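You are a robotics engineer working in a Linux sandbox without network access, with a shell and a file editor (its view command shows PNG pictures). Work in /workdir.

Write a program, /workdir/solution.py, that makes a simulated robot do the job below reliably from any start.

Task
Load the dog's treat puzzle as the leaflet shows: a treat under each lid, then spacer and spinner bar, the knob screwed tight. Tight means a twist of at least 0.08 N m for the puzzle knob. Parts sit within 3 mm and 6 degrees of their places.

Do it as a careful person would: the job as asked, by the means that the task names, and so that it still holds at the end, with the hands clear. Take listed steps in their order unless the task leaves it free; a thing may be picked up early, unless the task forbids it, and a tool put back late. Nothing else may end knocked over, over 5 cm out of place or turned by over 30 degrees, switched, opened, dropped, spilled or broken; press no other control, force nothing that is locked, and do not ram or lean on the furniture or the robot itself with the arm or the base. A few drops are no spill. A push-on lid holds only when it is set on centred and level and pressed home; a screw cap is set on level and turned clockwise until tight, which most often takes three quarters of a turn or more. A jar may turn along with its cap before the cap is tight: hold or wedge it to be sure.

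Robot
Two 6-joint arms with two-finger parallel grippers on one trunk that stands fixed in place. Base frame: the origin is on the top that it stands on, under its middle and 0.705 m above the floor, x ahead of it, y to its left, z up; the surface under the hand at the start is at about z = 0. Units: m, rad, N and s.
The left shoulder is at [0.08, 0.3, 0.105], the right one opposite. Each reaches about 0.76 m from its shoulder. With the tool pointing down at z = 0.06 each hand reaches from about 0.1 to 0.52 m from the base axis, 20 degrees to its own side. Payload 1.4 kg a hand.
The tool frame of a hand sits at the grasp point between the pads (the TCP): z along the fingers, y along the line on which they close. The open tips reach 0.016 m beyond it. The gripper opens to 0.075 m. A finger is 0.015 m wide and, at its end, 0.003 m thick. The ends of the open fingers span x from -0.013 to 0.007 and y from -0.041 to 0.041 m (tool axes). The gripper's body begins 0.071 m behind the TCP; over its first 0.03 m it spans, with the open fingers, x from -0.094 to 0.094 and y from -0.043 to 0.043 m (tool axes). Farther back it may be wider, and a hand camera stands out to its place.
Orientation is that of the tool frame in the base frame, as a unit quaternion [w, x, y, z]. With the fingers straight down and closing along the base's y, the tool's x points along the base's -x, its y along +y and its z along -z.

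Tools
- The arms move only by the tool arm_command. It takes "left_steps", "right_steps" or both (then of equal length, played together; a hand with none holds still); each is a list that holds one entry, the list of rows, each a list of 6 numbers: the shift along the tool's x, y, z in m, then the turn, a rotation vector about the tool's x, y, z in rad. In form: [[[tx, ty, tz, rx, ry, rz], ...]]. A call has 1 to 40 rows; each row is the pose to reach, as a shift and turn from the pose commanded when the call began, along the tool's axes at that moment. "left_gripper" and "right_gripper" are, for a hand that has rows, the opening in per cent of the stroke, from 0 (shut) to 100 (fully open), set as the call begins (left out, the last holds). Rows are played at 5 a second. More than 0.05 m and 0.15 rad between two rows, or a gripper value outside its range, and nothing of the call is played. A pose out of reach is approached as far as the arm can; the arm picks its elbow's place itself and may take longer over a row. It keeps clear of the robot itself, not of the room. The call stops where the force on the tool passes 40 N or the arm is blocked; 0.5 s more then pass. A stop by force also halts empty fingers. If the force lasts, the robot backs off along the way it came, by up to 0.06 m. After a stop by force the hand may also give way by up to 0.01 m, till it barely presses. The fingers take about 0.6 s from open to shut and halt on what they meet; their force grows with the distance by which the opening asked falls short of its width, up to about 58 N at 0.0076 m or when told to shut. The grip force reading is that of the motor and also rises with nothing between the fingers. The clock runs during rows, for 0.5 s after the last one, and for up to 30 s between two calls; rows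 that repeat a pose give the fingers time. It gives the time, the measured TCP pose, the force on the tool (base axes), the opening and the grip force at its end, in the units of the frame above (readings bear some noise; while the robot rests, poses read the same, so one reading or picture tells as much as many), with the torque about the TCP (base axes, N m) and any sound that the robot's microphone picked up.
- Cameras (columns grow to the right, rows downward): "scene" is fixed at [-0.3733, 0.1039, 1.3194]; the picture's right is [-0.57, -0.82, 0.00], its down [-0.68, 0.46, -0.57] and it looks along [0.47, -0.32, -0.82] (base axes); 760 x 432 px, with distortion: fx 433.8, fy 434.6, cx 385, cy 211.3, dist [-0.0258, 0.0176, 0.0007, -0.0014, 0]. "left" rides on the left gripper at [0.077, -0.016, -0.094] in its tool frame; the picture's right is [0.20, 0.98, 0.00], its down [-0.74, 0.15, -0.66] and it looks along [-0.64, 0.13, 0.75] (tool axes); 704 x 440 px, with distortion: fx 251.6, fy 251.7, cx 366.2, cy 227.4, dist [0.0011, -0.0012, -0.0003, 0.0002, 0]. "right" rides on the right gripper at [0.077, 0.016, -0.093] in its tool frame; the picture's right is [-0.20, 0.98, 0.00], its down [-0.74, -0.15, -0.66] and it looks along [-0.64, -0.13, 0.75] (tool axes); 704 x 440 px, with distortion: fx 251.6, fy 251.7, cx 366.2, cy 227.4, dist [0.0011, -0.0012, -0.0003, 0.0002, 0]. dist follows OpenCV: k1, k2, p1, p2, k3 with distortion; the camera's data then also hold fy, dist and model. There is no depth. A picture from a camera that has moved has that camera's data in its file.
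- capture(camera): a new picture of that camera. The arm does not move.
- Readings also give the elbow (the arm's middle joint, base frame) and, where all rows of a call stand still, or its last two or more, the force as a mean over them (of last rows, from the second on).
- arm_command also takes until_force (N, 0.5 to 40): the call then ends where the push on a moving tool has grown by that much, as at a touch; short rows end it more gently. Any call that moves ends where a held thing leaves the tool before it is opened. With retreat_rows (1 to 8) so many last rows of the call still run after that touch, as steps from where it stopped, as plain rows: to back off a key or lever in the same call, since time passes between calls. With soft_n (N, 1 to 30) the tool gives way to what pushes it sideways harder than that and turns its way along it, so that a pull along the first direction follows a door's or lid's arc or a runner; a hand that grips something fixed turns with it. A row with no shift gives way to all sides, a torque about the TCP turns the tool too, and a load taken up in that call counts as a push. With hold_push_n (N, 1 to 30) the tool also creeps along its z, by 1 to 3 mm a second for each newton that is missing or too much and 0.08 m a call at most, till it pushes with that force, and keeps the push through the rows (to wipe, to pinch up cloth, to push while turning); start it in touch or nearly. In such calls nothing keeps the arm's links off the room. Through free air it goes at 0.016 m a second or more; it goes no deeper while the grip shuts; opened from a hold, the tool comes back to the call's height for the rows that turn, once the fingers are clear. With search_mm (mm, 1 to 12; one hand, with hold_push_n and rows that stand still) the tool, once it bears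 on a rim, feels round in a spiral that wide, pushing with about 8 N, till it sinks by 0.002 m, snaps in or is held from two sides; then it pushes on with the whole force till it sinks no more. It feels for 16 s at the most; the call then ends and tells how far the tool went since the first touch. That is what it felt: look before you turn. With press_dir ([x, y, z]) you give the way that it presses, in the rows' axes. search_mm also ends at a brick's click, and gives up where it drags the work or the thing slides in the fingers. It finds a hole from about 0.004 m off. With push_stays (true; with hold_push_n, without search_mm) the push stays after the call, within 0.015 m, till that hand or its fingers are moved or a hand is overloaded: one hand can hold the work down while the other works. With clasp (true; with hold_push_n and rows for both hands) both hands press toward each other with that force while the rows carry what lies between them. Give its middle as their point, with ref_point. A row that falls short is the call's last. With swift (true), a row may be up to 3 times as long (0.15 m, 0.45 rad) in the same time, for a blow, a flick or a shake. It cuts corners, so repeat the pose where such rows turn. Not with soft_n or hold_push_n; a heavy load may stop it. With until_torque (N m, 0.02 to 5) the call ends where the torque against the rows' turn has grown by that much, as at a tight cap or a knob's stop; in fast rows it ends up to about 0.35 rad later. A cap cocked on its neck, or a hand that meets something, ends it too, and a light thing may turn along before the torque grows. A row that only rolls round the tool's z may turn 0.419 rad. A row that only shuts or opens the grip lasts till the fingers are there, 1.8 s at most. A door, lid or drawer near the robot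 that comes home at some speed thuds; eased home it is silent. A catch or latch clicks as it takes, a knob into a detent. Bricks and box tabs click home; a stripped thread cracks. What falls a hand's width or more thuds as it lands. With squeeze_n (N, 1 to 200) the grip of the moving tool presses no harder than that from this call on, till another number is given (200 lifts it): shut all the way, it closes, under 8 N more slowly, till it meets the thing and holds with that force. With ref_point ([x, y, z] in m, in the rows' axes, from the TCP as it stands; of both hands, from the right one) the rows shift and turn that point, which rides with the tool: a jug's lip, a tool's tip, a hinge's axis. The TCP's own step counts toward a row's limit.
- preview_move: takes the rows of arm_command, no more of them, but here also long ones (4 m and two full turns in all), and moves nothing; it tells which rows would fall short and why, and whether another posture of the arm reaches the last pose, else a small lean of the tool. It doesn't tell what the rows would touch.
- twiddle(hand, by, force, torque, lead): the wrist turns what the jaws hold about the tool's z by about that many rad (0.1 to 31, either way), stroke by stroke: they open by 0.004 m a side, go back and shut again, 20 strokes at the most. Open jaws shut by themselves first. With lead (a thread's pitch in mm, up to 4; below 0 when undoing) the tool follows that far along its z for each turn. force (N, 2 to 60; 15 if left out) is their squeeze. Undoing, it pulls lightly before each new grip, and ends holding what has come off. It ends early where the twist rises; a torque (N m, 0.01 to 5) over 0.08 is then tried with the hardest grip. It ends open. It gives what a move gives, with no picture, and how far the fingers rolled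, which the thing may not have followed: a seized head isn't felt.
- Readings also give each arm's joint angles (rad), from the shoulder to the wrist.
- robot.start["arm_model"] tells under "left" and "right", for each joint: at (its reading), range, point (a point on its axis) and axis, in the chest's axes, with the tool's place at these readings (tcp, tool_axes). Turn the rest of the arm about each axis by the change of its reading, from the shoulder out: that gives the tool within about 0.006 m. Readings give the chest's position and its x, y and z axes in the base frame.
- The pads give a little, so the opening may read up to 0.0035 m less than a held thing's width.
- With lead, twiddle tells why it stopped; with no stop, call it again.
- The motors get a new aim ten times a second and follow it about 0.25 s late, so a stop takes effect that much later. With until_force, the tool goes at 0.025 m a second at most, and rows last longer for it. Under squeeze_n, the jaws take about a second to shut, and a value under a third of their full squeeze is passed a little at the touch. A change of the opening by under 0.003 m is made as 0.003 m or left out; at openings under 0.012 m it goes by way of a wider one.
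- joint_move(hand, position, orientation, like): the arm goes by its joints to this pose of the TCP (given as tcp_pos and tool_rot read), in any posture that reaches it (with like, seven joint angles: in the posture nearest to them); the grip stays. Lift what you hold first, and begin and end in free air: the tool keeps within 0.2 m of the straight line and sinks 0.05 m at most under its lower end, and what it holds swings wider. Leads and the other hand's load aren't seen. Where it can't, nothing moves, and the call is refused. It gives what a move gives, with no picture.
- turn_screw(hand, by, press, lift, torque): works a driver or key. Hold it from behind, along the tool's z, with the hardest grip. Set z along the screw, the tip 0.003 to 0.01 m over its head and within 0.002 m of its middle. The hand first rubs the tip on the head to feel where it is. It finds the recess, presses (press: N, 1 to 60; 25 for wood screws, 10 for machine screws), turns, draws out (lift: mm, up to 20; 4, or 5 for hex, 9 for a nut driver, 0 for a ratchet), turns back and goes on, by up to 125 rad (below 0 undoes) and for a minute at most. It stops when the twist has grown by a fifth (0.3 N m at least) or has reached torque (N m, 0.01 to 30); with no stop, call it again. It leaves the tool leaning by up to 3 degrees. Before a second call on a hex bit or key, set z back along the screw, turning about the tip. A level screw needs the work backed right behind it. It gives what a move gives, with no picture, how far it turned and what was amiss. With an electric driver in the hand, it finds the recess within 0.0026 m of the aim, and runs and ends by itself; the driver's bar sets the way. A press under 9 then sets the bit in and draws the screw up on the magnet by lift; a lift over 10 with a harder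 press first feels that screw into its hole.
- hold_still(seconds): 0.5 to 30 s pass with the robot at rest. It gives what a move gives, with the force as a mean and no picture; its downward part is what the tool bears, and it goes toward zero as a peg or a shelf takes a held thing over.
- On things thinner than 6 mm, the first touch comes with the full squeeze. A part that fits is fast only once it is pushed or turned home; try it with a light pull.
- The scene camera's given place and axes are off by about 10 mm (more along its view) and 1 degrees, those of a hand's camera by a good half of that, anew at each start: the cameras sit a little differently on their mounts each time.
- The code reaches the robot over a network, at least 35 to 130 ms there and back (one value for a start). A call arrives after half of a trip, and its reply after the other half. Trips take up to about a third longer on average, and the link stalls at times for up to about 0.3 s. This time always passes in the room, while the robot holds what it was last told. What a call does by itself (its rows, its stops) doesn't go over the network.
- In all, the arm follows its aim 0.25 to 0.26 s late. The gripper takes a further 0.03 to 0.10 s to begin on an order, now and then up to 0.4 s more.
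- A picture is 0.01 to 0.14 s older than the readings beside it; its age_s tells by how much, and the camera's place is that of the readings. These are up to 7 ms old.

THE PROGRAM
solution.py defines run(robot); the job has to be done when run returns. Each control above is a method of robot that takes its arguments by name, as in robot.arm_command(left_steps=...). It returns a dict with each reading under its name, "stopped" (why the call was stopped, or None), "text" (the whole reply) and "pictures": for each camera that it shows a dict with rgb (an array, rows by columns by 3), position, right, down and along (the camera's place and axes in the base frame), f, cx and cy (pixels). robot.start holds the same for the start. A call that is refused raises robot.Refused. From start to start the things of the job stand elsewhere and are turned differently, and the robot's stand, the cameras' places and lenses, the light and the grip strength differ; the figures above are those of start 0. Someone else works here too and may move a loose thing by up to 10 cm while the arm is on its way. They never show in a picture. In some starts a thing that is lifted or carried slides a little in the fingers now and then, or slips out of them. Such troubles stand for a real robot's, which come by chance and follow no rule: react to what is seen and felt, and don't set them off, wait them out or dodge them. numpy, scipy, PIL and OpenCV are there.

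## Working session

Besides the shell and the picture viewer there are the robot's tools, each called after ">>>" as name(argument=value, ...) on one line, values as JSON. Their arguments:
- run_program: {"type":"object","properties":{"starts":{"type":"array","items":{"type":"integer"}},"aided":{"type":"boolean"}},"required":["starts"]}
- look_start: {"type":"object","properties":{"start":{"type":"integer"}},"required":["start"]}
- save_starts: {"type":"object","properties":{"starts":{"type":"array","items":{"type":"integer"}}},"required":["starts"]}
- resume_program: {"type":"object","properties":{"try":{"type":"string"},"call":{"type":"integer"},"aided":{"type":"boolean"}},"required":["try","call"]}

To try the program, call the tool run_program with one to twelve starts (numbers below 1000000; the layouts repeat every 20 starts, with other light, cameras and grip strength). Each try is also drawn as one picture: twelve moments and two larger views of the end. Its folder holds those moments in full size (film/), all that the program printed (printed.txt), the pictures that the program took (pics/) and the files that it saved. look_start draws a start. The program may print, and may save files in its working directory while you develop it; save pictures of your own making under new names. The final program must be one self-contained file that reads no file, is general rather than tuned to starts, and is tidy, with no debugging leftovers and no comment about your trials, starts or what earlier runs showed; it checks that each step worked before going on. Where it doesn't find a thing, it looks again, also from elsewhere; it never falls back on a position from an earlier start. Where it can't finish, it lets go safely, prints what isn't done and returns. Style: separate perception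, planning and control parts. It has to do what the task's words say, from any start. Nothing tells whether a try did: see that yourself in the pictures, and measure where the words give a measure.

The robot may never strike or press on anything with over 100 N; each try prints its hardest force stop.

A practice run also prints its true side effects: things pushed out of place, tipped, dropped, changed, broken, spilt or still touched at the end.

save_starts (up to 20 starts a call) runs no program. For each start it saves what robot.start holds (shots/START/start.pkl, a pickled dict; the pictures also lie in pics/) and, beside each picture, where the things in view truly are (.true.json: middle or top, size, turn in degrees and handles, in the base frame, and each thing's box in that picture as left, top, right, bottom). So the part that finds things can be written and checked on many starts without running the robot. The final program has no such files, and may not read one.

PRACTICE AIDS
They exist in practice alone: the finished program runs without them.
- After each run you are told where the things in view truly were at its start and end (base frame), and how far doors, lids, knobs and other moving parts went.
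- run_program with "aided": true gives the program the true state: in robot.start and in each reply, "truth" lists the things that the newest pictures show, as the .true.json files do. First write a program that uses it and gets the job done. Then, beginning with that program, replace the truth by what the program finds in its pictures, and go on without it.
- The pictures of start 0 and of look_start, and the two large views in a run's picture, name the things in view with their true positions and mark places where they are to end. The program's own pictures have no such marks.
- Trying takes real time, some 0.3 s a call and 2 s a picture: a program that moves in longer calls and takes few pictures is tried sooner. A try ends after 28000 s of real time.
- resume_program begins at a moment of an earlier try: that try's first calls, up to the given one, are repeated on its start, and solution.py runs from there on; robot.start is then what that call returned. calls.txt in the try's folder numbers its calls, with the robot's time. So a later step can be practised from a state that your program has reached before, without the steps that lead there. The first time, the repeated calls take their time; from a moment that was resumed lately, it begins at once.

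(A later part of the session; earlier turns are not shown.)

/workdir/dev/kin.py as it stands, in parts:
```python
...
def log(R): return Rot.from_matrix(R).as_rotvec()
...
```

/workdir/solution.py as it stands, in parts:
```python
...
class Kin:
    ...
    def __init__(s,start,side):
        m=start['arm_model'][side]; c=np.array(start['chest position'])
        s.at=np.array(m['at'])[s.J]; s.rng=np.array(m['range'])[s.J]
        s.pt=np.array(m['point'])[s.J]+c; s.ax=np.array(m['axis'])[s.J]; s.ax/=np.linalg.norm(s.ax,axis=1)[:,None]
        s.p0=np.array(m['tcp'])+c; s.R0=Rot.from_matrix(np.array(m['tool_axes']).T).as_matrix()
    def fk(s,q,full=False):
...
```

```bash
cd /workdir; df -h . | tail -1; mkdir -p src; cat > src/10_geometry.py <<'EOF'
# ----------------------------------------------------------------------------
# Geometry: poses are 4 x 4 matrices in the robot's base frame
# ----------------------------------------------------------------------------

UP = np.array([0.0, 0.0, 1.0])
DOWN = np.diag([-1.0, 1.0, -1.0])       # tool axes with the fingers straight down


def unit(v):
    v = np.asarray(v, float)
    return v / np.maximum(np.linalg.norm(v, axis=-1, keepdims=True), 1e-12)


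def wrap(angle, period=2 * np.pi):
    return (angle + period / 2) % period - period / 2


def turn(rotvec):
    return Rotation.from_rotvec(np.asarray(rotvec, float)).as_matrix()


def rotvec_of(rot):
    return Rotation.from_matrix(rot).as_rotvec()


def turn_z(angle):
    return turn(np.multiply.outer(angle, UP))


def turn_onto(a, b):
    """The smallest rotation that takes direction a to direction b."""
    a, b = unit(a), unit(b)
    axis = np.cross(a, b)
    return turn(unit(axis) * np.arctan2(np.linalg.norm(axis), a @ b))


def pose(rot=np.eye(3), pos=np.zeros(3)):
    rot, pos = np.asarray(rot, float), np.asarray(pos, float)
    out = np.zeros(np.broadcast_shapes(rot.shape[:-2], pos.shape[:-1]) + (4, 4))
    out[..., :3, :3], out[..., :3, 3], out[..., 3, 3] = rot, pos, 1.0
    return out


def inverse(frame):
    rot = np.swapaxes(frame[..., :3, :3], -1, -2)
    return pose(rot, -np.einsum("...ij,...j->...i", rot, frame[..., :3, 3]))


def apply(frame, points):
    """Points (n, 3) taken from the frame, or from a stack of frames, to its parent."""
    return np.asarray(points) @ np.swapaxes(frame[..., :3, :3], -1, -2) + frame[..., None, :3, 3]


def shifted(frame, offset):
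    out = np.array(frame)
    out[..., :3, 3] += offset
    return out


def nudged(frame, step):
    """The frame shifted by step[:3] and turned about its own origin by step[3:]."""
    return pose(turn(step[3:]) @ frame[:3, :3], frame[:3, 3] + step[:3])


def step_between(a, b):
    """The step for which nudged(a, step) is b."""
    return np.r_[b[:3, 3] - a[:3, 3], rotvec_of(b[:3, :3] @ a[:3, :3].T)]


def between(a, b, count):
    """Evenly spaced poses after a, up to and including b."""
    step = step_between(a, b)
    share = np.arange(1, count + 1)[:, None] / count
    return pose(turn(share * step[3:]) @ a[:3, :3], a[:3, 3] + share * step[:3])


def tilt_of(frame):
    return np.arccos(np.clip(frame[..., 2, 2], -1.0, 1.0))


def yaw_of(frame):
    rot = turn_onto(frame[:3, 2], UP) @ frame[:3, :3]
    return np.arctan2(rot[1, 0], rot[0, 0])


def gap_xy(a, b):
    return np.linalg.norm(np.asarray(a)[..., :2] - np.asarray(b)[..., :2], axis=-1)


class Kinematics:
    """Forward and inverse kinematics of one arm, from the robot's own description."""

    JOINTS = [0, 1, 3, 4, 5, 6]
    SQUARE = np.array([0.0, 0.0, np.pi / 2, np.pi / 2, np.pi / 2, 0.0])   # upper arm up, tool down

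    def __init__(self, start, side):
        model, chest = start["arm_model"][side], np.array(start["chest position"])
        self.limits = np.array(model["range"])[self.JOINTS]
        self.zero = np.array(model["at"])[self.JOINTS]
        self.points = np.array(model["point"])[self.JOINTS] + chest
        self.axes = unit(np.array(model["axis"])[self.JOINTS])
        self.home = pose(turn(rotvec_of(np.array(model["tool_axes"]).T)), np.array(model["tcp"]) + chest)
        links = self.links(self.SQUARE)
        self.points = np.array([apply(link, [p])[0] for link, p in zip(links, self.points)])
        self.axes = np.round([link[:3, :3] @ a for link, a in zip(links, self.axes)])
        self.home = pose(DOWN, (links[5] @ self.home)[:3, 3])
        self.zero = self.SQUARE
        self.base = np.r_[self.points[0, :2], 0.0]
        self.wrist = np.r_[self.points[5, :2], self.points[4, 2]]

    def links(self, q):
        """How far each link has moved from its place in the square posture: (..., 6, 4, 4)."""
        q = np.asarray(q, float)
        rot = turn(((q - self.zero)[..., None] * self.axes).reshape(-1, 3)).reshape(q.shape + (3, 3))
        out = pose(rot, self.points - np.einsum("...ij,...j->...i", rot, self.points))
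        for joint in range(1, 6):
            out[..., joint, :, :] = out[..., joint - 1, :, :] @ out[..., joint, :, :]
        return out

    def forward(self, q):
        return self.links(q)[..., 5, :, :] @ self.home

    def solve(self, tools):
        """Joint angles (elbow up) for a stack of tool poses; NaN where they are out of reach."""
        move = np.reshape(tools, (-1, 4, 4)) @ inverse(self.home)
        wrist = apply(move, [self.wrist])[:, 0] - self.base
        swing = np.arctan2(wrist[:, 1], wrist[:, 0])
        rot = turn_z(-swing) @ move[:, :3, :3]
        pitch = np.arctan2(rot[:, 0, 2], rot[:, 2, 2])
        side = -np.arcsin(np.clip(rot[:, 1, 2], -1.0, 1.0))
        roll = np.arctan2(rot[:, 1, 0], rot[:, 1, 1])
        upper, fore = self.points[2] - self.points[1], self.points[3] - self.points[2]
        a, b, drop = np.linalg.norm(upper), np.linalg.norm(fore), self.points[3, 2] - self.wrist[2]
        out = np.hypot(wrist[:, 0], wrist[:, 1]) + drop * np.sin(pitch) - (self.points[1, 0] - self.base[0])
        high = wrist[:, 2] + drop * np.cos(pitch) - self.points[1, 2]
        cosine = (out ** 2 + high ** 2 - a * a - b * b) / (2 * a * b)
        bend = np.arccos(np.where(np.abs(cosine) < 1.0, cosine, np.nan))
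        shoulder = np.arctan2(out, high) - np.arctan2(b * np.sin(bend), a + b * np.cos(bend))
        elbow = bend - np.arctan2(fore[0], fore[2])
        q = np.c_[swing, shoulder, elbow, pitch - shoulder - elbow, side, roll] * self.axes.sum(axis=1)
        return (q + self.zero).reshape(np.shape(tools)[:-2] + (6,))
EOF
cat > src/00_head.py <<'EOF'
"""Load the dog's treat puzzle: treats, lids, spacer, spinner bar and knob, in the leaflet's order.

The file has five parts: geometry, the shapes of the things, perception, planning and control.
The hand cameras fit the known shapes to the edges in their pictures. The puzzle doubles as the
target on which the arms' joint readings are calibrated.
"""

from dataclasses import dataclass, field, replace

import cv2
import numpy as np
from scipy.spatial.transform import Rotation

EOF
cat > dev/ex3.py <<'EOF'

import pickle,time
def m2q(R):
    q=Rotation.from_matrix(R).as_quat(); return [float(q[3]),float(q[0]),float(q[1]),float(q[2])]
def rp(r,side):
    q=r[side+'_tool_rot']; return pose(Rotation.from_quat([q[1],q[2],q[3],q[0]]).as_matrix(),r[side+'_tcp_pos'])
class A:
    def __init__(s,robot,side,L):
        s.r=robot; s.side=side; s.k=Kinematics(robot.start,side); s.st=robot.start; s.L=L; s.cmd=None; s.sg=1 if side=='left' else -1
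    def at(s,az,r,z,tilt,roll=0):
        Z=turn_z(np.radians(az)*s.sg); return pose(Z@turn([0,-np.radians(tilt),0])@turn_z(np.radians(roll))@DOWN,s.k.base+Z@[r,0,z])
    def q(s): return s.k.solve(rp(s.st,s.side))
    def jm(s,T):
        try: r=s.r.joint_move(hand=s.side,position=[float(x) for x in T[:3,3]],orientation=m2q(T[:3,:3]))
        except s.r.Refused as e: print('refused',T[:3,3],e); return False
        if r['stopped']: print(r['stopped'])
        s.cmd=T; s.st=r; return True
    def rel(s,Ts):
        D=inverse(s.cmd)@Ts; return [np.c_[D[:,:3,3],rotvec_of(D[:,:3,:3])].tolist()]
    def rows(s,qs):
        Ts=s.k.forward(np.array(qs)); s.st=s.r.arm_command(**{s.side+'_steps':s.rel(Ts)}); s.cmd=Ts[-1]
    def cap(s,name):
        r=s.r.capture(camera=s.side); p=dict(r['pictures'][s.side]); p['rgb']=cv2.imencode('.png',p['rgb'])[1]
        s.L.append(dict(name=name,side=s.side,cmd=s.cmd,r={k:v for k,v in s.st.items() if k not in('truth','pictures','text')},pic=p,truth=r['truth']))
def run(robot):
    L=[];F=[]; rng=np.random.default_rng(int(abs(robot.start['pictures']['scene']['position'][1])*1e4))
    probe=abs(robot.start['pictures']['scene']['position'][1]-0.1039)<1e-3
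    try:
      for side in ['right','left']:
        a=A(robot,side,L); a.k
        p=np.array(robot.start[side+'_tcp_pos'])-a.k.base; az0=np.degrees(np.arctan2(p[1],p[0]))*a.sg
        a.jm(a.at(az0,0.25,0.2,20))
        for v in [(70,.22,.24,28),(15,.22,.24,28),(-40,.22,.24,28),(-45,.15,.14,2),(15,.15,.14,2),(75,.15,.14,2)]:
            if a.jm(a.at(*v)): a.cap(str(v))
        if probe and side=='left':
            a.jm(a.at(0,.2,.14,2)); out=[]
            def pv(tag,Ts):
                t=robot.preview_move(**{side+'_steps':a.rel(np.array(Ts))})['text']; print(tag,t[:260])
            for roll in [0,45,90,-90]:
              for tilt in [0,-15]:
                for z in [0.02,0.07]:
                    pv(('base',roll,tilt,z),[a.at(0,r,z,tilt,roll) for r in np.arange(0.2,0.04,-0.01)])
            for roll in [0,90,-90]:
              for r in [0.18,0.23,0.3]:
                for z in [0.03,0.13]:
                    pv(('pole',roll,r,z),[a.at(az,r,z,0,roll) for az in np.arange(-40,-110,-5)])
        elif side=='right' or True:
            D=np.array([4,14,11,12,9,8])*1e-3
            T0=a.at(10,0.3,0.12,3); a.jm(T0); c=np.zeros(6)
            for i in range(16):
                mode=i%4; q=a.q(); lag=a.k.solve(a.cmd)-q
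                goal=a.k.solve(shifted(T0,rng.normal(0,0.002,3))); dq=goal-q; sg=np.sign(dq)
                if mode==0: qs=[goal+c+D*sg]
                elif mode==1: qs=[q+dq*k/3+c+D*sg for k in(1,2,3)]
                elif mode==2: qs=[goal+c+D*k*(-1)**j for j,k in enumerate([2,1.8,1.6,1.4,1.2,1,0.8,0])]
                else: qs=[goal+c+D*sg,goal+c+D*sg,goal+c]
                a.rows(qs); q1=a.q(); F.append(dict(side=side,mode=mode,q=q,lag=lag,goal=goal,q1=q1,cmd=qs[-1],p1=a.st[side+'_tcp_pos'],pg=a.k.forward(goal)[:3,3]))
        a.jm(a.at(45,.2,.2,20))
    finally:
        pickle.dump((L,F),open('log.pkl','wb'))
    print(' '*1500)
EOF
cat src/00_head.py src/10_geometry.py dev/ex3.py > solution.py
python3 - <<'EOF'
import pickle
exec(open('/workdir/solution.py').read())
st=pickle.load(open('/workdir/shots/3/start.pkl','rb'))
class Rb: start=st
for side in ['left','right']:
    k=Kinematics(st,side); q=np.array(st[side+'_joint angles'])[k.JOINTS]
    print(k.solve(rp(st,side))-q, k.forward(q)[:3,3]-st[side+'_tcp_pos'])
    a=A(Rb,side,[])
    for v in [(0,.25,.2,20),(70,.22,.24,28),(-45,.15,.14,2),(10,.3,.12,3)]: print(np.round(k.solve(a.at(*v)),2))
EOF
```

```text
/dev/vda        252G  1.7G   80G   3% /
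[-0.00032    -0.00094663  0.00112428 -0.00070284  0.00061088  0.00159911] [ 1.14969545e-04 -1.85029787e-04 -2.91624515e-05]
[ 0.   -0.19  1.7   1.29  1.57  0.  ]
[-1.22 -0.37  1.68  1.34  1.57  0.  ]
[ 0.79 -0.33  2.03  1.4   1.57  0.  ]
[-0.17  0.23  1.59  1.28  1.57  0.  ]
[-0.00046135 -0.00012355  0.00036569  0.00134009  0.00060852 -0.00139276] [ 4.39519952e-04 -1.69033919e-04 -8.60355510e-06]
[-0.   -0.19  1.7   1.29  1.57 -0.  ]
[-1.22 -0.37  1.68  1.34  1.57 -0.  ]
[ 0.79 -0.33  2.03  1.4   1.57 -0.  ]
[-0.17  0.23  1.59  1.28  1.57 -0.  ]
```

>>> run_program(starts=[0,1,3,4,5,6,9,10,12,13,16,18], aided=true)

```text
start 0: the program ran to its end; ended at 49 s after 80 calls; force stops 0; side effects: none; picture: runs/004_start0/film.png
truly, at the start (base frame, m): round lid middle [0.397, 0.13, 0.027], turned -90.0 degrees; dog treat middle [0.235, -0.508, 0.018], turned 61.0 degrees; square lid middle [0.317, 0.244, 0.027], turned -150.0 degrees; dog treat middle [0.227, -0.44, 0.018], turned -28.0 degrees; triangular lid middle [0.179, 0.157, 0.02], turned 121.0 degrees; dog treat middle [0.334, -0.457, 0.018], turned -71.0 degrees; hexagonal lid middle [0.559, 0.229, 0.023], turned 75.0 degrees; dog treat middle [0.371, -0.414, 0.018], turned -144.0 degrees; wooden spacer middle [0.364, -0.329, 0.018], turned 50.0 degrees; spinner bar middle [0.463, 0.309, 0.017], turned 108.0 degrees; puzzle knob middle [0.354, -0.627, 0.017], turned -78.0 degrees; puzzle lid board middle [0.377, 0.185, 0.005], turned -90.0 degrees; treat puzzle middle [0.317, -0.16, 0.049], turned -90.0 degrees; puzzle leaflet middle [0.537, -0.16, 0.133], turned -90.0 degrees; dog treat board middle [0.377, -0.505, 0.005], turned -90.0 degrees; coffee pad middle [0.4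, -0.725, 0.018], turned 0.0 degrees
truly, at the end (base frame, m): round lid middle [0.397, 0.13, 0.027], turned -90.0 degrees; dog treat middle [0.235, -0.508, 0.018], turned 61.0 degrees; square lid middle [0.317, 0.244, 0.027], turned -150.0 degrees; dog treat middle [0.227, -0.44, 0.018], turned -28.0 degrees; triangular lid middle [0.179, 0.157, 0.02], turned 121.0 degrees; dog treat middle [0.334, -0.457, 0.018], turned -71.0 degrees; hexagonal lid middle [0.559, 0.229, 0.023], turned 75.0 degrees; dog treat middle [0.371, -0.414, 0.018], turned -144.0 degrees; wooden spacer middle [0.364, -0.329, 0.018], turned 50.0 degrees; spinner bar middle [0.463, 0.309, 0.017], turned 108.0 degrees; puzzle knob middle [0.354, -0.627, 0.017], turned -78.0 degrees; dog treat board middle [0.377, -0.505, 0.005], turned -90.0 degrees; treat puzzle middle [0.317, -0.16, 0.049], turned -90.0 degrees; puzzle lid board middle [0.377, 0.185, 0.005], turned -90.0 degrees; coffee pad middle [0.4, -0.725, 0.018], turned 0.0 degrees; coffee pad middle [0.4, -0.725, 0.006], turned 0.0 degrees
truly, parts that move: coffee mill drawer slides from 0 (shut) to 75 (open) mm: 0 at the start, 0 to 0 on the way, 0 at the end
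d (1 is at the shoulder); short by 0.008 m and 2.426 rad; another posture of the arm reaches the last pose)
('pole', -90, 0.23, 0.03) left hand would fall short: row 9, 10, 11, 12, 13, 14 (row 9: the arm would meet the robot's body; short by 0.014 m and 0.052 rad; no clear posture reaches the last pose from here)
('pole', -90, 0.23, 0.13) left hand would fall short: row 11, 12, 13, 14 (row 11: the arm would meet the robot's body; short by 0.019 m and 0.087 rad; no clear posture reaches the last pose from here; it does with the tool turned by [-0.07, -0.244, 0.0] rad about the base axes)
('pole', -90, 0.3, 0.03) left hand would fall short: row 9, 10, 11, 12, 13, 14 (row 9: the arm would meet the robot's body; short by 0.011 m and 0.035 rad; no clear posture reaches the last pose from here)
('pole', -90, 0.3, 0.13) left hand would fall short: row 11, 12, 13, 14 (row 11: the arm would meet the robot's body; short by 0.022 m and 0.07 rad; no clear posture reaches the last pose from here)

start 1: the program ran to its end; ended at 67 s after 62 calls; force stops 0; side effects: none; picture: runs/004_start1/film.png
truly, at the start (base frame, m): round lid middle [0.397, 0.23, 0.027], turned -90.0 degrees; dog treat middle [0.292, -0.483, 0.018], turned -174.0 degrees; square lid middle [0.189, 0.372, 0.022], turned -165.0 degrees; dog treat middle [0.256, -0.288, 0.018], turned 148.0 degrees; triangular lid middle [0.32, 0.33, 0.027], turned 162.0 degrees; dog treat middle [0.312, -0.32, 0.018], turned -125.0 degrees; hexagonal lid middle [0.334, 0.424, 0.022], turned 173.0 degrees; dog treat middle [0.354, -0.392, 0.018], turned 51.0 degrees; wooden spacer middle [0.363, -0.259, 0.012], turned -3.0 degrees; spinner bar middle [0.467, 0.39, 0.017], turned 122.0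 degrees; puzzle knob middle [0.532, -0.539, 0.011], turned 10.0 degrees; dog treat board middle [0.377, -0.405, 0.005], turned -90.0 degrees; treat puzzle middle [0.317, -0.06, 0.049], turned -90.0 degrees; puzzle leaflet middle [0.537, -0.06, 0.133], turned -90.0 degrees; puzzle lid board middle [0.377, 0.285, 0.005], turned -90.0 degrees; coffee pad middle [0.4, -0.625, 0.018], turned 0.0 degrees
truly, at the end (base frame, m): dog treat middle [0.292, -0.483, 0.018], turned -174.0 degrees; square lid middle [0.189, 0.372, 0.022], turned -165.0 degrees; dog treat middle [0.256, -0.288, 0.018], turned 148.0 degrees; triangular lid middle [0.32, 0.33, 0.027], turned 162.0 degrees; dog treat middle [0.312, -0.32, 0.018], turned -125.0 degrees; hexagonal lid middle [0.334, 0.424, 0.022], turned 173.0 degrees; dog treat middle [0.354, -0.392, 0.018], turned 51.0 degrees; wooden spacer middle [0.363, -0.259, 0.012], turned -3.0 degrees; spinner bar middle [0.467, 0.39, 0.017], turned 122.0 degrees; puzzle knob middle [0.532, -0.539, 0.011], turned 10.0 degrees; dog treat board middle [0.377, -0.405, 0.005], turned -90.0 degrees; puzzle lid board middle [0.377, 0.285, 0.005], turned -90.0 degrees; coffee mill middle [0.29, -0.72, 0.083], turned -90.0 degrees; coffee pad middle [0.4, -0.625, 0.018], turned 0.0 degrees; coffee mill drawer middle [0.268, -0.72, 0.032], slid to 0.0 (shut 0.0, open 0.075); coffee pad middle [0.4, -0.625, 0.006], turned 0.0 degrees
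truly, parts that move: coffee mill crank turns from 0 (shut) to 360 (open) degrees: 0 at the start, 0 to 0 on the way, 0 at the end; coffee mill drawer slides from 0 (shut) to 75 (open) mm: 0 at the start, 0 to 0 on the way, 0 at the end

start 3: the program ran to its end; ended at 66 s after 62 calls; force stops 0; side effects: none; picture: runs/004_start3/film.png
truly, at the start (base frame, m): round lid middle [0.397, 0.03, 0.027], turned -90.0 degrees; dog treat middle [0.196, -0.52, 0.014], turned 141.0 degrees; square lid middle [0.276, 0.072, 0.027], turned 60.0 degrees; dog treat middle [0.254, -0.619, 0.018], turned -78.0 degrees; triangular lid middle [0.177, 0.082, 0.019], turned 142.0 degrees; dog treat middle [0.354, -0.428, 0.009], turned 48.0 degrees; hexagonal lid middle [0.427, 0.223, 0.023], turned 165.0 degrees; dog treat middle [0.351, -0.553, 0.018], turned 34.0 degrees; wooden spacer middle [0.37, -0.607, 0.027], turned 117.0 degrees; spinner bar middle [0.542, 0.05, 0.017], turned 144.0 degrees; puzzle knob middle [0.454, -0.7, 0.017], turned 37.0 degrees; puzzle lid board middle [0.377, 0.085, 0.005], turned -90.0 degrees; dog treat board middle [0.377, -0.605, 0.005], turned -90.0 degrees; treat puzzle middle [0.317, -0.26, 0.049], turned -90.0 degrees; coffee pad middle [0.4, -0.825, 0.018], turned 0.0 degrees; coffee pad middle [0.4, -0.825, 0.006], turned 0.0 degrees
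truly, at the end (base frame, m): round lid middle [0.397, 0.03, 0.027], turned -90.0 degrees; dog treat middle [0.196, -0.52, 0.014], turned 141.0 degrees; square lid middle [0.276, 0.072, 0.027], turned 60.0 degrees; dog treat middle [0.254, -0.619, 0.018], turned -78.0 degrees; triangular lid middle [0.177, 0.082, 0.019], turned 142.0 degrees; dog treat middle [0.354, -0.428, 0.009], turned 48.0 degrees; hexagonal lid middle [0.427, 0.223, 0.023], turned 165.0 degrees; dog treat middle [0.351, -0.553, 0.018], turned 34.0 degrees; wooden spacer middle [0.37, -0.607, 0.027], turned 117.0 degrees; spinner bar middle [0.542, 0.05, 0.017], turned 144.0 degrees; puzzle knob middle [0.454, -0.7, 0.017], turned 37.0 degrees; treat puzzle middle [0.317, -0.26, 0.049], turned -90.0 degrees; dog treat board middle [0.377, -0.605, 0.005], turned -90.0 degrees; puzzle leaflet middle [0.537, -0.26, 0.133], turned -90.0 degrees

start 4: the program ran to its end; ended at 70 s after 62 calls; force stops 0; side effects: none; picture: runs/004_start4/film.png
truly, at the start (base frame, m): round lid middle [0.397, 0.23, 0.027], turned -90.0 degrees; square lid middle [0.31, 0.315, 0.027], turned -123.0 degrees; dog treat middle [0.29, -0.506, 0.018], turned 175.0 degrees; dog treat middle [0.37, -0.363, 0.018], turned 154.0 degrees; hexagonal lid middle [0.382, 0.438, 0.018], turned 10.0 degrees; dog treat middle [0.332, -0.336, 0.018], turned -1.0 degrees; wooden spacer middle [0.347, -0.289, 0.027], turned -154.0 degrees; spinner bar middle [0.539, 0.217, 0.017], turned -13.0 degrees; puzzle knob middle [0.478, -0.535, 0.013], turned -12.0 degrees; puzzle lid board middle [0.377, 0.285, 0.005], turned -90.0 degrees; dog treat board middle [0.377, -0.405, 0.005], turned -90.0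 degrees; coffee pad middle [0.4, -0.625, 0.018], turned 0.0 degrees; coffee pad middle [0.4, -0.625, 0.006], turned 0.0 degrees; coffee mill middle [0.29, -0.72, 0.083], turned -90.0 degrees; coffee mill drawer middle [0.268, -0.72, 0.032], slid to 0.0 (shut 0.0, open 0.075); coffee dripper middle [0.507, -0.678, 0.159], turned 170.0 degrees
truly, at the end (base frame, m): round lid middle [0.397, 0.23, 0.027], turned -90.0 degrees; dog treat middle [0.195, -0.438, 0.009], turned -8.0 degrees; square lid middle [0.31, 0.315, 0.027], turned -123.0 degrees; dog treat middle [0.29, -0.506, 0.018], turned 175.0 degrees; triangular lid middle [0.217, 0.249, 0.027], turned 80.0 degrees; dog treat middle [0.37, -0.363, 0.018], turned 154.0 degrees; hexagonal lid middle [0.382, 0.438, 0.018], turned 10.0 degrees; dog treat middle [0.332, -0.336, 0.018], turned -1.0 degrees; wooden spacer middle [0.347, -0.289, 0.027], turned -154.0 degrees; spinner bar middle [0.539, 0.217, 0.017], turned -13.0 degrees; puzzle knob middle [0.478, -0.535, 0.013], turned -12.0 degrees; dog treat board middle [0.377, -0.405, 0.005], turned -90.0 degrees; puzzle lid board middle [0.377, 0.285, 0.005], turned -90.0 degrees; coffee mill middle [0.29, -0.72, 0.083], turned -90.0 degrees; coffee pad middle [0.4, -0.625, 0.018], turned 0.0 degrees; coffee mill drawer middle [0.268, -0.72, 0.032], slid to 0.0 (shut 0.0, open 0.075)
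truly, parts that move: coffee mill drawer slides from 0 (shut) to 75 (open) mm: 0 at the start, 0 to 0 on the way, 0 at the end; coffee mill crank turns from 0 (shut) to 360 (open) degrees: 0 at the start, 0 to 0 on the way, 0 at the end

start 5: the program ran to its end; ended at 67 s after 62 calls; force stops 0; side effects: none; picture: runs/004_start5/film.png
truly, at the start (base frame, m): round lid middle [0.399, 0.037, 0.027], turned -90.0 degrees; dog treat middle [0.107, -0.638, 0.009], turned 116.0 degrees; square lid middle [0.19, 0.157, 0.023], turned -32.0 degrees; dog treat middle [0.266, -0.573, 0.018], turned -115.0 degrees; triangular lid middle [0.221, 0.032, 0.027], turned -59.0 degrees; dog treat middle [0.317, -0.45, 0.009], turned -88.0 degrees; hexagonal lid middle [0.45, 0.173, 0.027], turned 122.0 degrees; dog treat middle [0.341, -0.574, 0.018], turned -144.0 degrees; wooden spacer middle [0.427, -0.545, 0.027], turned -90.0 degrees; spinner bar middle [0.54, 0.136, 0.017], turned -106.0 degrees; puzzle knob middle [0.416, -0.695, 0.017], turned -115.0 degrees; puzzle lid board middle [0.379, 0.092, 0.005], turned -90.0 degrees; dog treat board middle [0.377, -0.605, 0.005], turned -90.0 degrees; treat puzzle middle [0.317, -0.26, 0.049], turned -90.0 degrees; coffee pad middle [0.4, -0.825, 0.018], turned 0.0 degrees; coffee pad middle [0.4, -0.825, 0.006], turned 0.0 degrees
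truly, at the end (base frame, m): round lid middle [0.399, 0.037, 0.027], turned -90.0 degrees; dog treat middle [0.107, -0.638, 0.009], turned 116.0 degrees; square lid middle [0.19, 0.157, 0.023], turned -32.0 degrees; dog treat middle [0.266, -0.573, 0.018], turned -115.0 degrees; triangular lid middle [0.221, 0.032, 0.027], turned -59.0 degrees; dog treat middle [0.317, -0.45, 0.009], turned -88.0 degrees; hexagonal lid middle [0.45, 0.173, 0.027], turned 122.0 degrees; dog treat middle [0.341, -0.574, 0.018], turned -144.0 degrees; wooden spacer middle [0.427, -0.545, 0.027], turned -90.0 degrees; spinner bar middle [0.54, 0.136, 0.017], turned -106.0 degrees; puzzle knob middle [0.416, -0.695, 0.017], turned -115.0 degrees; treat puzzle middle [0.317, -0.26, 0.049], turned -90.0 degrees; dog treat board middle [0.377, -0.605, 0.005], turned -90.0 degrees; puzzle leaflet middle [0.537, -0.26, 0.133], turned -90.0 degrees; puzzle lid board middle [0.379, 0.092, 0.005], turned -90.0 degrees

start 6: the program ran to its end; ended at 68 s after 62 calls; force stops 0; side effects: none; picture: runs/004_start6/film.png
truly, at the start (base frame, m): round lid middle [0.4, 0.039, 0.027], turned -90.0 degrees; dog treat middle [0.172, -0.462, 0.009], turned 176.0 degrees; square lid middle [0.196, 0.04, 0.023], turned -143.0 degrees; dog treat middle [0.182, -0.621, 0.01], turned 84.0 degrees; triangular lid middle [0.263, 0.153, 0.027], turned -112.0 degrees; dog treat middle [0.37, -0.489, 0.018], turned 135.0 degrees; hexagonal lid middle [0.468, 0.25, 0.018], turned 106.0 degrees; dog treat middle [0.449, -0.615, 0.018], turned -150.0 degrees; wooden spacer middle [0.427, -0.545, 0.027], turned -90.0 degrees; spinner bar middle [0.546, 0.073, 0.017], turned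 69.0 degrees; puzzle knob middle [0.347, -0.722, 0.017], turned 128.0 degrees; puzzle lid board middle [0.38, 0.094, 0.005], turned -90.0 degrees; dog treat board middle [0.377, -0.605, 0.005], turned -90.0 degrees; teal gym shorts middle [0.07, -0.933, 0.035], its own corners (two of the hem, then the upper outer ends) [[0.119, -0.944, 0.001], [0.114, -0.827, 0.001], [0.003, -0.814, 0.005], [-0.02, -0.962, 0.002]], the middle of its top edge [0.049, -0.856, 0.001], 18% lying open; coffee mill drawer middle [0.268, -0.92, 0.032], slid to 0.0 (shut 0.0, open 0.075); coffee mill middle [0.29, -0.92, 0.083], turned -90.0 degrees
truly, at the end (base frame, m): dog treat middle [0.172, -0.462, 0.009], turned 176.0 degrees; square lid middle [0.196, 0.04, 0.023], turned -143.0 degrees; dog treat middle [0.182, -0.621, 0.01], turned 84.0 degrees; triangular lid middle [0.263, 0.153, 0.027], turned -112.0 degrees; dog treat middle [0.37, -0.489, 0.018], turned 135.0 degrees; hexagonal lid middle [0.468, 0.25, 0.018], turned 106.0 degrees; dog treat middle [0.449, -0.615, 0.018], turned -150.0 degrees; wooden spacer middle [0.427, -0.545, 0.027], turned -90.0 degrees; spinner bar middle [0.546, 0.073, 0.017], turned 69.0 degrees; puzzle knob middle [0.347, -0.722, 0.017], turned 128.0 degrees; treat puzzle middle [0.317, -0.26, 0.049], turned -90.0 degrees; dog treat board middle [0.377, -0.605, 0.005], turned -90.0 degrees; puzzle leaflet middle [0.538, -0.258, 0.133], turned -90.0 degrees; puzzle lid board middle [0.38, 0.094, 0.005], turned -90.0 degrees
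truly, parts that move: coffee mill drawer slides from 0 (shut) to 75 (open) mm: 0 at the start, 0 to 0 on the way, 0 at the end

start 9: the program ran to its end; ended at 71 s after 62 calls; force stops 0; side effects: none; picture: runs/004_start9/film.png
truly, at the start (base frame, m): round lid middle [0.397, 0.03, 0.027], turned -90.0 degrees; dog treat middle [0.191, -0.577, 0.01], turned 168.0 degrees; square lid middle [0.075, 0.076, 0.018], turned -111.0 degrees; triangular lid middle [0.229, 0.154, 0.027], turned 165.0 degrees; dog treat middle [0.32, -0.454, 0.009], turned 61.0 degrees; hexagonal lid middle [0.369, 0.156, 0.027], turned -164.0 degrees; dog treat middle [0.366, -0.573, 0.018], turned -127.0 degrees; wooden spacer middle [0.364, -0.426, 0.018], turned -121.0 degrees; spinner bar middle [0.534, 0.172, 0.017], turned 167.0 degrees; puzzle knob middle [0.359, -0.672, 0.017], turned -126.0 degrees; treat puzzle middle [0.317, -0.26, 0.049], turned -90.0 degrees; puzzle leaflet middle [0.537, -0.26, 0.133], turned -90.0 degrees; puzzle lid board middle [0.377, 0.085, 0.005], turned -90.0 degrees; dog treat board middle [0.377, -0.605, 0.005], turned -90.0 degrees; glassware board middle [0.195, -0.32, -0.192], turned -90.0 degrees
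truly, at the end (base frame, m): dog treat middle [0.191, -0.577, 0.01], turned 168.0 degrees; square lid middle [0.075, 0.076, 0.018], turned -111.0 degrees; dog treat middle [0.144, -0.453, 0.009], turned -94.0 degrees; triangular lid middle [0.229, 0.154, 0.027], turned 165.0 degrees; dog treat middle [0.32, -0.454, 0.009], turned 61.0 degrees; hexagonal lid middle [0.369, 0.156, 0.027], turned -164.0 degrees; dog treat middle [0.366, -0.573, 0.018], turned -127.0 degrees; wooden spacer middle [0.364, -0.426, 0.018], turned -121.0 degrees; spinner bar middle [0.534, 0.172, 0.017], turned 167.0 degrees; puzzle knob middle [0.359, -0.672, 0.017], turned -126.0 degrees; treat puzzle middle [0.317, -0.26, 0.049], turned -90.0 degrees; dog treat board middle [0.377, -0.605, 0.005], turned -90.0 degrees; puzzle leaflet middle [0.537, -0.26, 0.133], turned -90.0 degrees; tower parts board middle [0.195, -0.585, -0.182], turned -90.0 degrees; glassware board middle [0.195, -0.32, -0.192], turned -90.0 degrees

start 10: the program ran to its end; ended at 70 s after 62 calls; force stops 0; side effects: none; picture: runs/004_start10/film.png
truly, at the start (base frame, m): round lid middle [0.313, 0.131, 0.027], turned -90.0 degrees; dog treat middle [0.143, -0.452, 0.013], turned -29.0 degrees; square lid middle [0.152, 0.235, 0.027], turned 45.0 degrees; dog treat middle [0.194, -0.594, 0.018], turned -137.0 degrees; triangular lid middle [0.182, 0.136, 0.027], turned -33.0 degrees; dog treat middle [0.259, -0.404, 0.018], turned -127.0 degrees; hexagonal lid middle [0.293, 0.305, 0.027], turned 28.0 degrees; dog treat middle [0.252, -0.51, 0.018], turned -90.0 degrees; wooden spacer middle [0.316, -0.443, 0.027], turned -70.0 degrees; spinner bar middle [0.446,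 0.21, 0.017], turned 85.0 degrees; puzzle knob middle [0.415, -0.634, 0.013], turned -73.0 degrees; puzzle lid board middle [0.293, 0.186, 0.005], turned -90.0 degrees; dog treat board middle [0.327, -0.505, 0.005], turned -90.0 degrees; coffee pad middle [0.35, -0.725, 0.018], turned 0.0 degrees; coffee mill drawer middle [0.218, -0.82, 0.032], slid to 0.0 (shut 0.0, open 0.075); coffee mill middle [0.24, -0.82, 0.083], turned -90.0 degrees
truly, at the end (base frame, m): round lid middle [0.313, 0.131, 0.027], turned -90.0 degrees; dog treat middle [0.143, -0.452, 0.013], turned -29.0 degrees; square lid middle [0.152, 0.235, 0.027], turned 45.0 degrees; dog treat middle [0.194, -0.594, 0.018], turned -137.0 degrees; triangular lid middle [0.182, 0.136, 0.027], turned -33.0 degrees; dog treat middle [0.259, -0.404, 0.018], turned -127.0 degrees; hexagonal lid middle [0.293, 0.305, 0.027], turned 28.0 degrees; dog treat middle [0.252, -0.51, 0.018], turned -90.0 degrees; wooden spacer middle [0.316, -0.443, 0.027], turned -70.0 degrees; spinner bar middle [0.446, 0.21, 0.017], turned 85.0 degrees; puzzle knob middle [0.415, -0.634, 0.013], turned -73.0 degrees; dog treat board middle [0.327, -0.505, 0.005], turned -90.0 degrees; puzzle lid board middle [0.293, 0.186, 0.005], turned -90.0 degrees; treat puzzle middle [0.267, -0.16, 0.049], turned -90.0 degrees; coffee pad middle [0.35, -0.725, 0.018], turned 0.0 degrees; coffee pad middle [0.35, -0.725, 0.006], turned 0.0 degrees
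truly, parts that move: coffee mill drawer slides from 0 (shut) to 75 (open) mm: 0 at the start, 0 to 0 on the way, 0 at the end; coffee mill crank turns from 0 (shut) to 360 (open) degrees: 0 at the start, 0 to 0 on the way, 0 at the end

start 12: the program ran to its end; ended at 67 s after 62 calls; force stops 0; side effects: none; picture: runs/004_start12/film.png
truly, at the start (base frame, m): round lid middle [0.391, 0.145, 0.027], turned -92.0 degrees; dog treat middle [0.252, -0.576, 0.018], turned -121.0 degrees; square lid middle [0.072, 0.136, 0.018], turned -1.0 degrees; dog treat middle [0.191, -0.532, 0.01], turned -116.0 degrees; triangular lid middle [0.263, 0.161, 0.027], turned 166.0 degrees; hexagonal lid middle [0.418, 0.32, 0.027], turned 29.0 degrees; dog treat middle [0.385, -0.516, 0.018], turned 81.0 degrees; wooden spacer middle [0.307, -0.501, 0.027], turned 157.0 degrees; spinner bar middle [0.522, 0.218, 0.017], turned 85.0 degrees; puzzle knob middle [0.466, -0.61, 0.017], turned 100.0 degrees; puzzle lid board middle [0.374, 0.201, 0.005], turned -92.0 degrees; dog treat board middle [0.377, -0.505, 0.005], turned -90.0 degrees; coffee pad middle [0.4, -0.725, 0.018], turned 0.0 degrees; coffee pad middle [0.4, -0.725, 0.006], turned 0.0 degrees; coffee mill middle [0.29, -0.82, 0.083], turned -90.0 degrees; coffee mill drawer middle [0.268, -0.82, 0.032], slid to 0.0 (shut 0.0, open 0.075)
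truly, at the end (base frame, m): round lid middle [0.391, 0.145, 0.027], turned -92.0 degrees; dog treat middle [0.252, -0.576, 0.018], turned -121.0 degrees; square lid middle [0.072, 0.136, 0.018], turned -1.0 degrees; dog treat middle [0.191, -0.532, 0.01], turned -116.0 degrees; triangular lid middle [0.263, 0.161, 0.027], turned 166.0 degrees; dog treat middle [0.349, -0.411, 0.018], turned 15.0 degrees; hexagonal lid middle [0.418, 0.32, 0.027], turned 29.0 degrees; dog treat middle [0.385, -0.516, 0.018], turned 81.0 degrees; wooden spacer middle [0.307, -0.501, 0.027], turned 157.0 degrees; spinner bar middle [0.522, 0.218, 0.017], turned 85.0 degrees; puzzle knob middle [0.466, -0.61, 0.017], turned 100.0 degrees; dog treat board middle [0.377, -0.505, 0.005], turned -90.0 degrees; treat puzzle middle [0.317, -0.16, 0.049], turned -90.0 degrees; puzzle lid board middle [0.374, 0.201, 0.005], turned -92.0 degrees; coffee pad middle [0.4, -0.725, 0.018], turned 0.0 degrees; coffee pad middle [0.4, -0.725, 0.006], turned 0.0 degrees
truly, parts that move: coffee mill drawer slides from 0 (shut) to 75 (open) mm: 0 at the start, 0 to 0 on the way, 0 at the end

start 13: the program ran to its end; ended at 70 s after 62 calls; force stops 0; side effects: none; picture: runs/004_start13/film.png
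truly, at the start (base frame, m): round lid middle [0.334, 0.388, 0.027], turned -92.0 degrees; dog treat middle [0.177, -0.272, 0.018], turned -90.0 degrees; square lid middle [0.044, 0.456, 0.018], turned -75.0 degrees; triangular lid middle [0.241, 0.422, 0.027], turned 179.0 degrees; dog treat middle [0.249, -0.079, 0.009], turned 73.0 degrees; hexagonal lid middle [0.493, 0.373, 0.024], turned -172.0 degrees; dog treat middle [0.292, -0.116, 0.01], turned -25.0 degrees; wooden spacer middle [0.321, -0.236, 0.027], turned 29.0 degrees; spinner bar middle [0.452, 0.455, 0.017], turned 12.0 degrees; puzzle knob middle [0.272, -0.376, 0.017], turned -170.0 degrees; dog treat board middle [0.327, -0.255, 0.005], turned -90.0 degrees; coffee pad middle [0.35, -0.475, 0.018], turned 0.0 degrees; coffee pad middle [0.35, -0.475, 0.006], turned 0.0 degrees; coffee dripper middle [0.457, -0.528, 0.159], turned 170.0 degrees; puzzle lid board middle [0.315, 0.444, 0.005], turned -92.0 degrees; coffee carafe middle [0.454, -0.527, 0.058], turned 170.0 degrees
truly, at the end (base frame, m): round lid middle [0.334, 0.388, 0.027], turned -92.0 degrees; dog treat middle [0.177, -0.272, 0.018], turned -90.0 degrees; square lid middle [0.044, 0.456, 0.018], turned -75.0 degrees; triangular lid middle [0.241, 0.422, 0.027], turned 179.0 degrees; dog treat middle [0.249, -0.079, 0.009], turned 73.0 degrees; hexagonal lid middle [0.493, 0.373, 0.024], turned -172.0 degrees; dog treat middle [0.292, -0.116, 0.01], turned -25.0 degrees; wooden spacer middle [0.321, -0.236, 0.027], turned 29.0 degrees; spinner bar middle [0.452, 0.455, 0.017], turned 12.0 degrees; puzzle knob middle [0.272, -0.376, 0.017], turned -170.0 degrees; coffee mill crank middle [0.24, -0.637, 0.198], turned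 to 0.0 degrees (shut 0.0, open 360.0); coffee mill middle [0.24, -0.57, 0.083], turned -90.0 degrees; coffee mill drawer middle [0.218, -0.57, 0.032], slid to 0.0 (shut 0.0, open 0.075); puzzle lid board middle [0.315, 0.444, 0.005], turned -92.0 degrees; coffee pad middle [0.35, -0.475, 0.018], turned 0.0 degrees; coffee pad middle [0.35, -0.475, 0.006], turned 0.0 degrees
truly, parts that move: coffee mill crank turns from 0 (shut) to 360 (open) degrees: 0 at the start, 0 to 0 on the way, 0 at the end; coffee mill drawer slides from 0 (shut) to 75 (open) mm: 0 at the start, 0 to 0 on the way, 0 at the end

start 16: the program ran to its end; ended at 66 s after 62 calls; force stops 0; side effects: none; picture: runs/004_start16/film.png
truly, at the start (base frame, m): round lid middle [0.347, 0.13, 0.027], turned -90.0 degrees; dog treat middle [0.133, -0.538, 0.01], turned -76.0 degrees; square lid middle [0.237, 0.276, 0.027], turned -94.0 degrees; dog treat middle [0.183, -0.343, 0.009], turned -166.0 degrees; triangular lid middle [0.146, 0.187, 0.024], turned -17.0 degrees; dog treat middle [0.322, -0.417, 0.018], turned -113.0 degrees; hexagonal lid middle [0.353, 0.272, 0.027], turned 173.0 degrees; dog treat middle [0.289, -0.47, 0.018], turned 87.0 degrees; wooden spacer middle [0.278, -0.326, 0.018], turned -75.0 degrees; spinner bar middle [0.456, 0.22, 0.017], turned 71.0 degrees; puzzle knob middle [0.419, -0.594, 0.017], turned -14.0 degrees; dog treat board middle [0.327, -0.505, 0.005], turned -90.0 degrees; puzzle lid board middle [0.327, 0.185, 0.005], turned -90.0 degrees; coffee pad middle [0.35, -0.725, 0.018], turned 0.0 degrees; coffee pad middle [0.35, -0.725, 0.006], turned 0.0 degrees; coffee mill middle [0.24, -0.82, 0.083], turned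 -90.0 degrees
truly, at the end (base frame, m): dog treat middle [0.133, -0.538, 0.01], turned -76.0 degrees; square lid middle [0.237, 0.276, 0.027], turned -94.0 degrees; dog treat middle [0.183, -0.343, 0.009], turned -166.0 degrees; triangular lid middle [0.146, 0.187, 0.024], turned -17.0 degrees; dog treat middle [0.322, -0.417, 0.018], turned -113.0 degrees; hexagonal lid middle [0.353, 0.272, 0.027], turned 173.0 degrees; dog treat middle [0.289, -0.47, 0.018], turned 87.0 degrees; wooden spacer middle [0.278, -0.326, 0.018], turned -75.0 degrees; spinner bar middle [0.456, 0.22, 0.017], turned 71.0 degrees; puzzle knob middle [0.419, -0.594, 0.017], turned -14.0 degrees; dog treat board middle [0.327, -0.505, 0.005], turned -90.0 degrees; puzzle lid board middle [0.327, 0.185, 0.005], turned -90.0 degrees; treat puzzle middle [0.267, -0.16, 0.049], turned -90.0 degrees; coffee pad middle [0.35, -0.725, 0.018], turned 0.0 degrees; coffee pad middle [0.35, -0.725, 0.006], turned 0.0 degrees; coffee mill middle [0.24, -0.82, 0.083], turned -90.0 degrees
truly, parts that move: coffee mill drawer slides from 0 (shut) to 75 (open) mm: 0 at the start, 0 to 0 on the way, 0 at the end

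start 18: the program ran to its end; ended at 71 s after 62 calls; force stops 0; side effects: none; picture: runs/004_start18/film.png
truly, at the start (base frame, m): round lid middle [0.397, 0.23, 0.027], turned -90.0 degrees; dog treat middle [0.144, -0.284, 0.009], turned 161.0 degrees; square lid middle [0.23, 0.381, 0.027], turned 16.0 degrees; dog treat middle [0.263, -0.27, 0.013], turned 34.0 degrees; triangular lid middle [0.225, 0.238, 0.027], turned -38.0 degrees; dog treat middle [0.467, -0.419, 0.018], turned 61.0 degrees; hexagonal lid middle [0.408, 0.307, 0.027], turned 63.0 degrees; dog treat middle [0.367, -0.31, 0.018], turned -81.0 degrees; wooden spacer middle [0.354, -0.236, 0.018], turned 19.0 degrees; spinner bar middle [0.549, 0.233, 0.017], turned -20.0 degrees; puzzle knob middle [0.346, -0.504, 0.017], turned 26.0 degrees; puzzle lid board middle [0.377, 0.285, 0.005], turned -90.0 degrees; dog treat board middle [0.377, -0.405, 0.005], turned -90.0 degrees; treat puzzle middle [0.317, -0.06, 0.049], turned -90.0 degrees; puzzle leaflet middle [0.537, -0.06, 0.133], turned -90.0 degrees; coffee pad middle [0.4, -0.625, 0.018], turned 0.0 degrees
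truly, at the end (base frame, m): round lid middle [0.397, 0.23, 0.027], turned -90.0 degrees; dog treat middle [0.144, -0.284, 0.009], turned 161.0 degrees; square lid middle [0.23, 0.381, 0.027], turned 16.0 degrees; dog treat middle [0.263, -0.27, 0.013], turned 34.0 degrees; triangular lid middle [0.225, 0.238, 0.027], turned -38.0 degrees; dog treat middle [0.467, -0.419, 0.018], turned 61.0 degrees; dog treat middle [0.367, -0.31, 0.018], turned -81.0 degrees; wooden spacer middle [0.354, -0.236, 0.018], turned 19.0 degrees; spinner bar middle [0.549, 0.233, 0.017], turned -20.0 degrees; puzzle knob middle [0.346, -0.504, 0.017], turned 26.0 degrees; dog treat board middle [0.377, -0.405, 0.005], turned -90.0 degrees; puzzle lid board middle [0.377, 0.285, 0.005], turned -90.0 degrees; coffee pad middle [0.4, -0.625, 0.018], turned 0.0 degrees; coffee mill middle [0.29, -0.72, 0.083], turned -90.0 degrees; coffee pad middle [0.4, -0.625, 0.006], turned 0.0 degrees; coffee mill drawer middle [0.268, -0.72, 0.032], slid to 0.0 (shut 0.0, open 0.075)
truly, parts that move: coffee mill crank turns from 0 (shut) to 360 (open) degrees: 0 at the start, 0 to 0 on the way, 0 at the end; coffee mill drawer slides from 0 (shut) to 75 (open) mm: 0 at the start, 0 to 0 on the way, 0 at the end
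```

```bash
cd /workdir; sed -E 's/left hand would fall short: //; s/; (no clear|another).*//; s/row ([0-9]+)(, [0-9]+)+/row \1../' runs/004_start0/printed.txt | cut -c1-130; grep -h . runs/004_start*/printed.txt | grep -v -e "^('" -e '^ *$' | head
python3 - <<'EOF'
import pickle,glob,numpy as np
np.set_printoptions(linewidth=200,suppress=True,precision=1)
F=[]
for f in glob.glob('/workdir/runs/004*/log.pkl'):
    L,f1=pickle.load(open(f,'rb'))
    for e in f1: e['f']=f
    F+=f1
for m in range(4):
    E=[e for e in F if e['mode']==m]
    dq=np.array([e['q1']-e['goal'] for e in E])*1e3; dp=np.array([e['p1']-e['pg'] for e in E])*1e3
    grp=np.array([hash((e['f'],e['side'])) for e in E]); dq2=dq.copy(); dp2=dp.copy()
    for g in set(grp): dq2[grp==g]-=dq[grp==g].mean(0); dp2[grp==g]-=dp[grp==g].mean(0)
    sg=np.array([np.sign(e['goal']-e['q']) for e in E])
    print(m,len(E),'mean',dq.mean(0),'sd',dq.std(0),'within',dq2.std(0)*1.15,'overshoot',(dq*sg).mean(0),'dp',dp.mean(0),dp.std(0),dp2.std(0)*1.15)
EOF
```

```text
('base', 0, 0, 0.02) row 5.. (row 5: the arm would meet the robot's body; short by 0.004 m and 0.0 rad
('base', 0, 0, 0.07) row 8.. (row 8: the arm would meet the robot's body; short by 0.007 m and 0.0 rad
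('base', 0, -15, 0.02) row 8.. (row 8: the arm would meet the robot's body; short by 0.004 m and 0.0 rad
('base', 0, -15, 0.07) row 11.. (row 11: the arm would meet the robot's body; short by 0.005 m and 0.0 rad
('base', 45, 0, 0.02) row 12.. (row 12: the arm would meet the robot's body; short by 0.01 m and 0.0 rad
('base', 45, 0, 0.07) row 12.. (row 12: the arm would meet the robot's body; short by 0.011 m and 0.0 rad
('base', 45, -15, 0.02) row 14.. (row 14: the arm would meet the robot's body; short by 0.012 m and 0.0 rad
('base', 45, -15, 0.07) row 13.. (row 13: the arm would meet the robot's body; short by 0.013 m and 0.0 rad
('base', 90, 0, 0.02) row 9.. (row 9: the arm would meet the robot's body; short by 0.012 m and 0.0 rad
('base', 90, 0, 0.07) row 9.. (row 9: the arm would meet the robot's body; short by 0.005 m and 0.0 rad
('base', 90, -15, 0.02) row 10.. (row 10: the arm would meet the robot's body; short by 0.004 m and 0.0 rad
('base', 90, -15, 0.07) row 11.. (row 11: the arm would meet the robot's body; short by 0.011 m and 0.0 rad
('base', -90, 0, 0.02) row 9.. (row 9: the arm would meet the robot's body; short by 0.008 m and 0.0 rad
('base', -90, 0, 0.07) row 9.. (row 9: the arm would meet the robot's body; short by 0.004 m and 0.0 rad
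('base', -90, -15, 0.02) row 11.. (row 11: the arm would meet the robot's body; short by 0.013 m and 0.0 rad
('base', -90, -15, 0.07) row 11.. (row 11: the arm would meet the robot's body; short by 0.01 m and 0.0 rad
('pole', 0, 0.18, 0.03) row 11.. (row 11: the arm would meet the robot's body; short by 0.017 m and 0.105 rad
('pole', 0, 0.18, 0.13) every row is in reach
('pole', 0, 0.23, 0.03) row 10.. (row 10: the arm would meet the robot's body; short by 0.009 m and 0.035 rad
('pole', 0, 0.23, 0.13) row 12.. (row 12: the arm would meet the robot's body; short by 0.014 m and 0.052 rad
('pole', 0, 0.3, 0.03) row 10.. (row 10: the arm would meet the robot's body; short by 0.016 m and 0.052 rad
('pole', 0, 0.3, 0.13) row 12.. (row 12: the arm would meet the robot's body; short by 0.021 m and 0.07 rad
('pole', 90, 0.18, 0.03) every row is in reach
('pole', 90, 0.18, 0.13) every row is in reach
('pole', 90, 0.23, 0.03) row 12.. (row 12: the arm would meet the robot's body; short by 0.016 m and 0.07 rad
('pole', 90, 0.23, 0.13) every row is in reach
('pole', 90, 0.3, 0.03) row 11.. (row 11: the arm would meet the robot's body; short by 0.029 m and 0.087 rad
('pole', 90, 0.3, 0.13) row 11.. (row 11: the arm would meet the robot's body; short by 0.005 m and 0.017 rad
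('pole', -90, 0.18, 0.03) row 12 (row 12: the arm would meet the robot's body; short by 0.015 m and 5.899 rad
('pole', -90, 0.18, 0.13) row 12.. (row 12: joint 6 at its end (1 is at the shoulder); short by 0.008 m and 2.426 rad
('pole', -90, 0.23, 0.03) row 9.. (row 9: the arm would meet the robot's body; short by 0.014 m and 0.052 rad
('pole', -90, 0.23, 0.13) row 11.. (row 11: the arm would meet the robot's body; short by 0.019 m and 0.087 rad
('pole', -90, 0.3, 0.03) row 9.. (row 9: the arm would meet the robot's body; short by 0.011 m and 0.035 rad
('pole', -90, 0.3, 0.13) row 11.. (row 11: the arm would meet the robot's body; short by 0.022 m and 0.07 rad
                                                                                                                                  
0 92 mean [-0.3  2.   1.8 -0.3  0.6  0.5] sd [2.4 2.9 3.8 4.6 3.2 3.3] within [2.6 2.8 3.6 4.6 3.2 3.1] overshoot [-0.1  0.9  1.2  3.6  2.1  1.2] dp [-0.4 -0.1 -1. ] [1.1 0.8 0.7] [1.1 0.8 0.7]
1 92 mean [ 0.3  2.1  0.9 -0.4 -0.4 -0.1] sd [2.2 3.3 4.5 4.7 3.1 2.4] within [2.2 3.2 4.8 4.9 3.  2.4] overshoot [-0.1  0.5  1.7  2.9  2.3  0.6] dp [-0.1  0.  -0.8] [1.1 0.8 0.9] [1.2 0.8 0.9]
2 92 mean [ 0.1  1.9  0.9  1.9  0.2 -0.4] sd [2.2 2.6 4.1 3.  1.9 2.3] within [2.1 2.6 4.1 2.9 1.7 2.3] overshoot [-0.9 -0.2  0.3  0.2 -0.2  0.2] dp [-0.6 -0.  -0.7] [0.7 0.7 0.8] [0.8 0.7 0.8]
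3 92 mean [-0.3  1.8  1.9 -0.8 -0.3 -0.1] sd [2.6 3.5 4.1 2.9 2.  2.7] within [2.6 3.5 4.1 2.9 1.9 2.6] overshoot [-1.7 -1.4 -0.4  0.1  0.2  0.1] dp [-0.2 -0.  -0.9] [0.8 0.8 0.7] [0.8 0.7 0.8]
```

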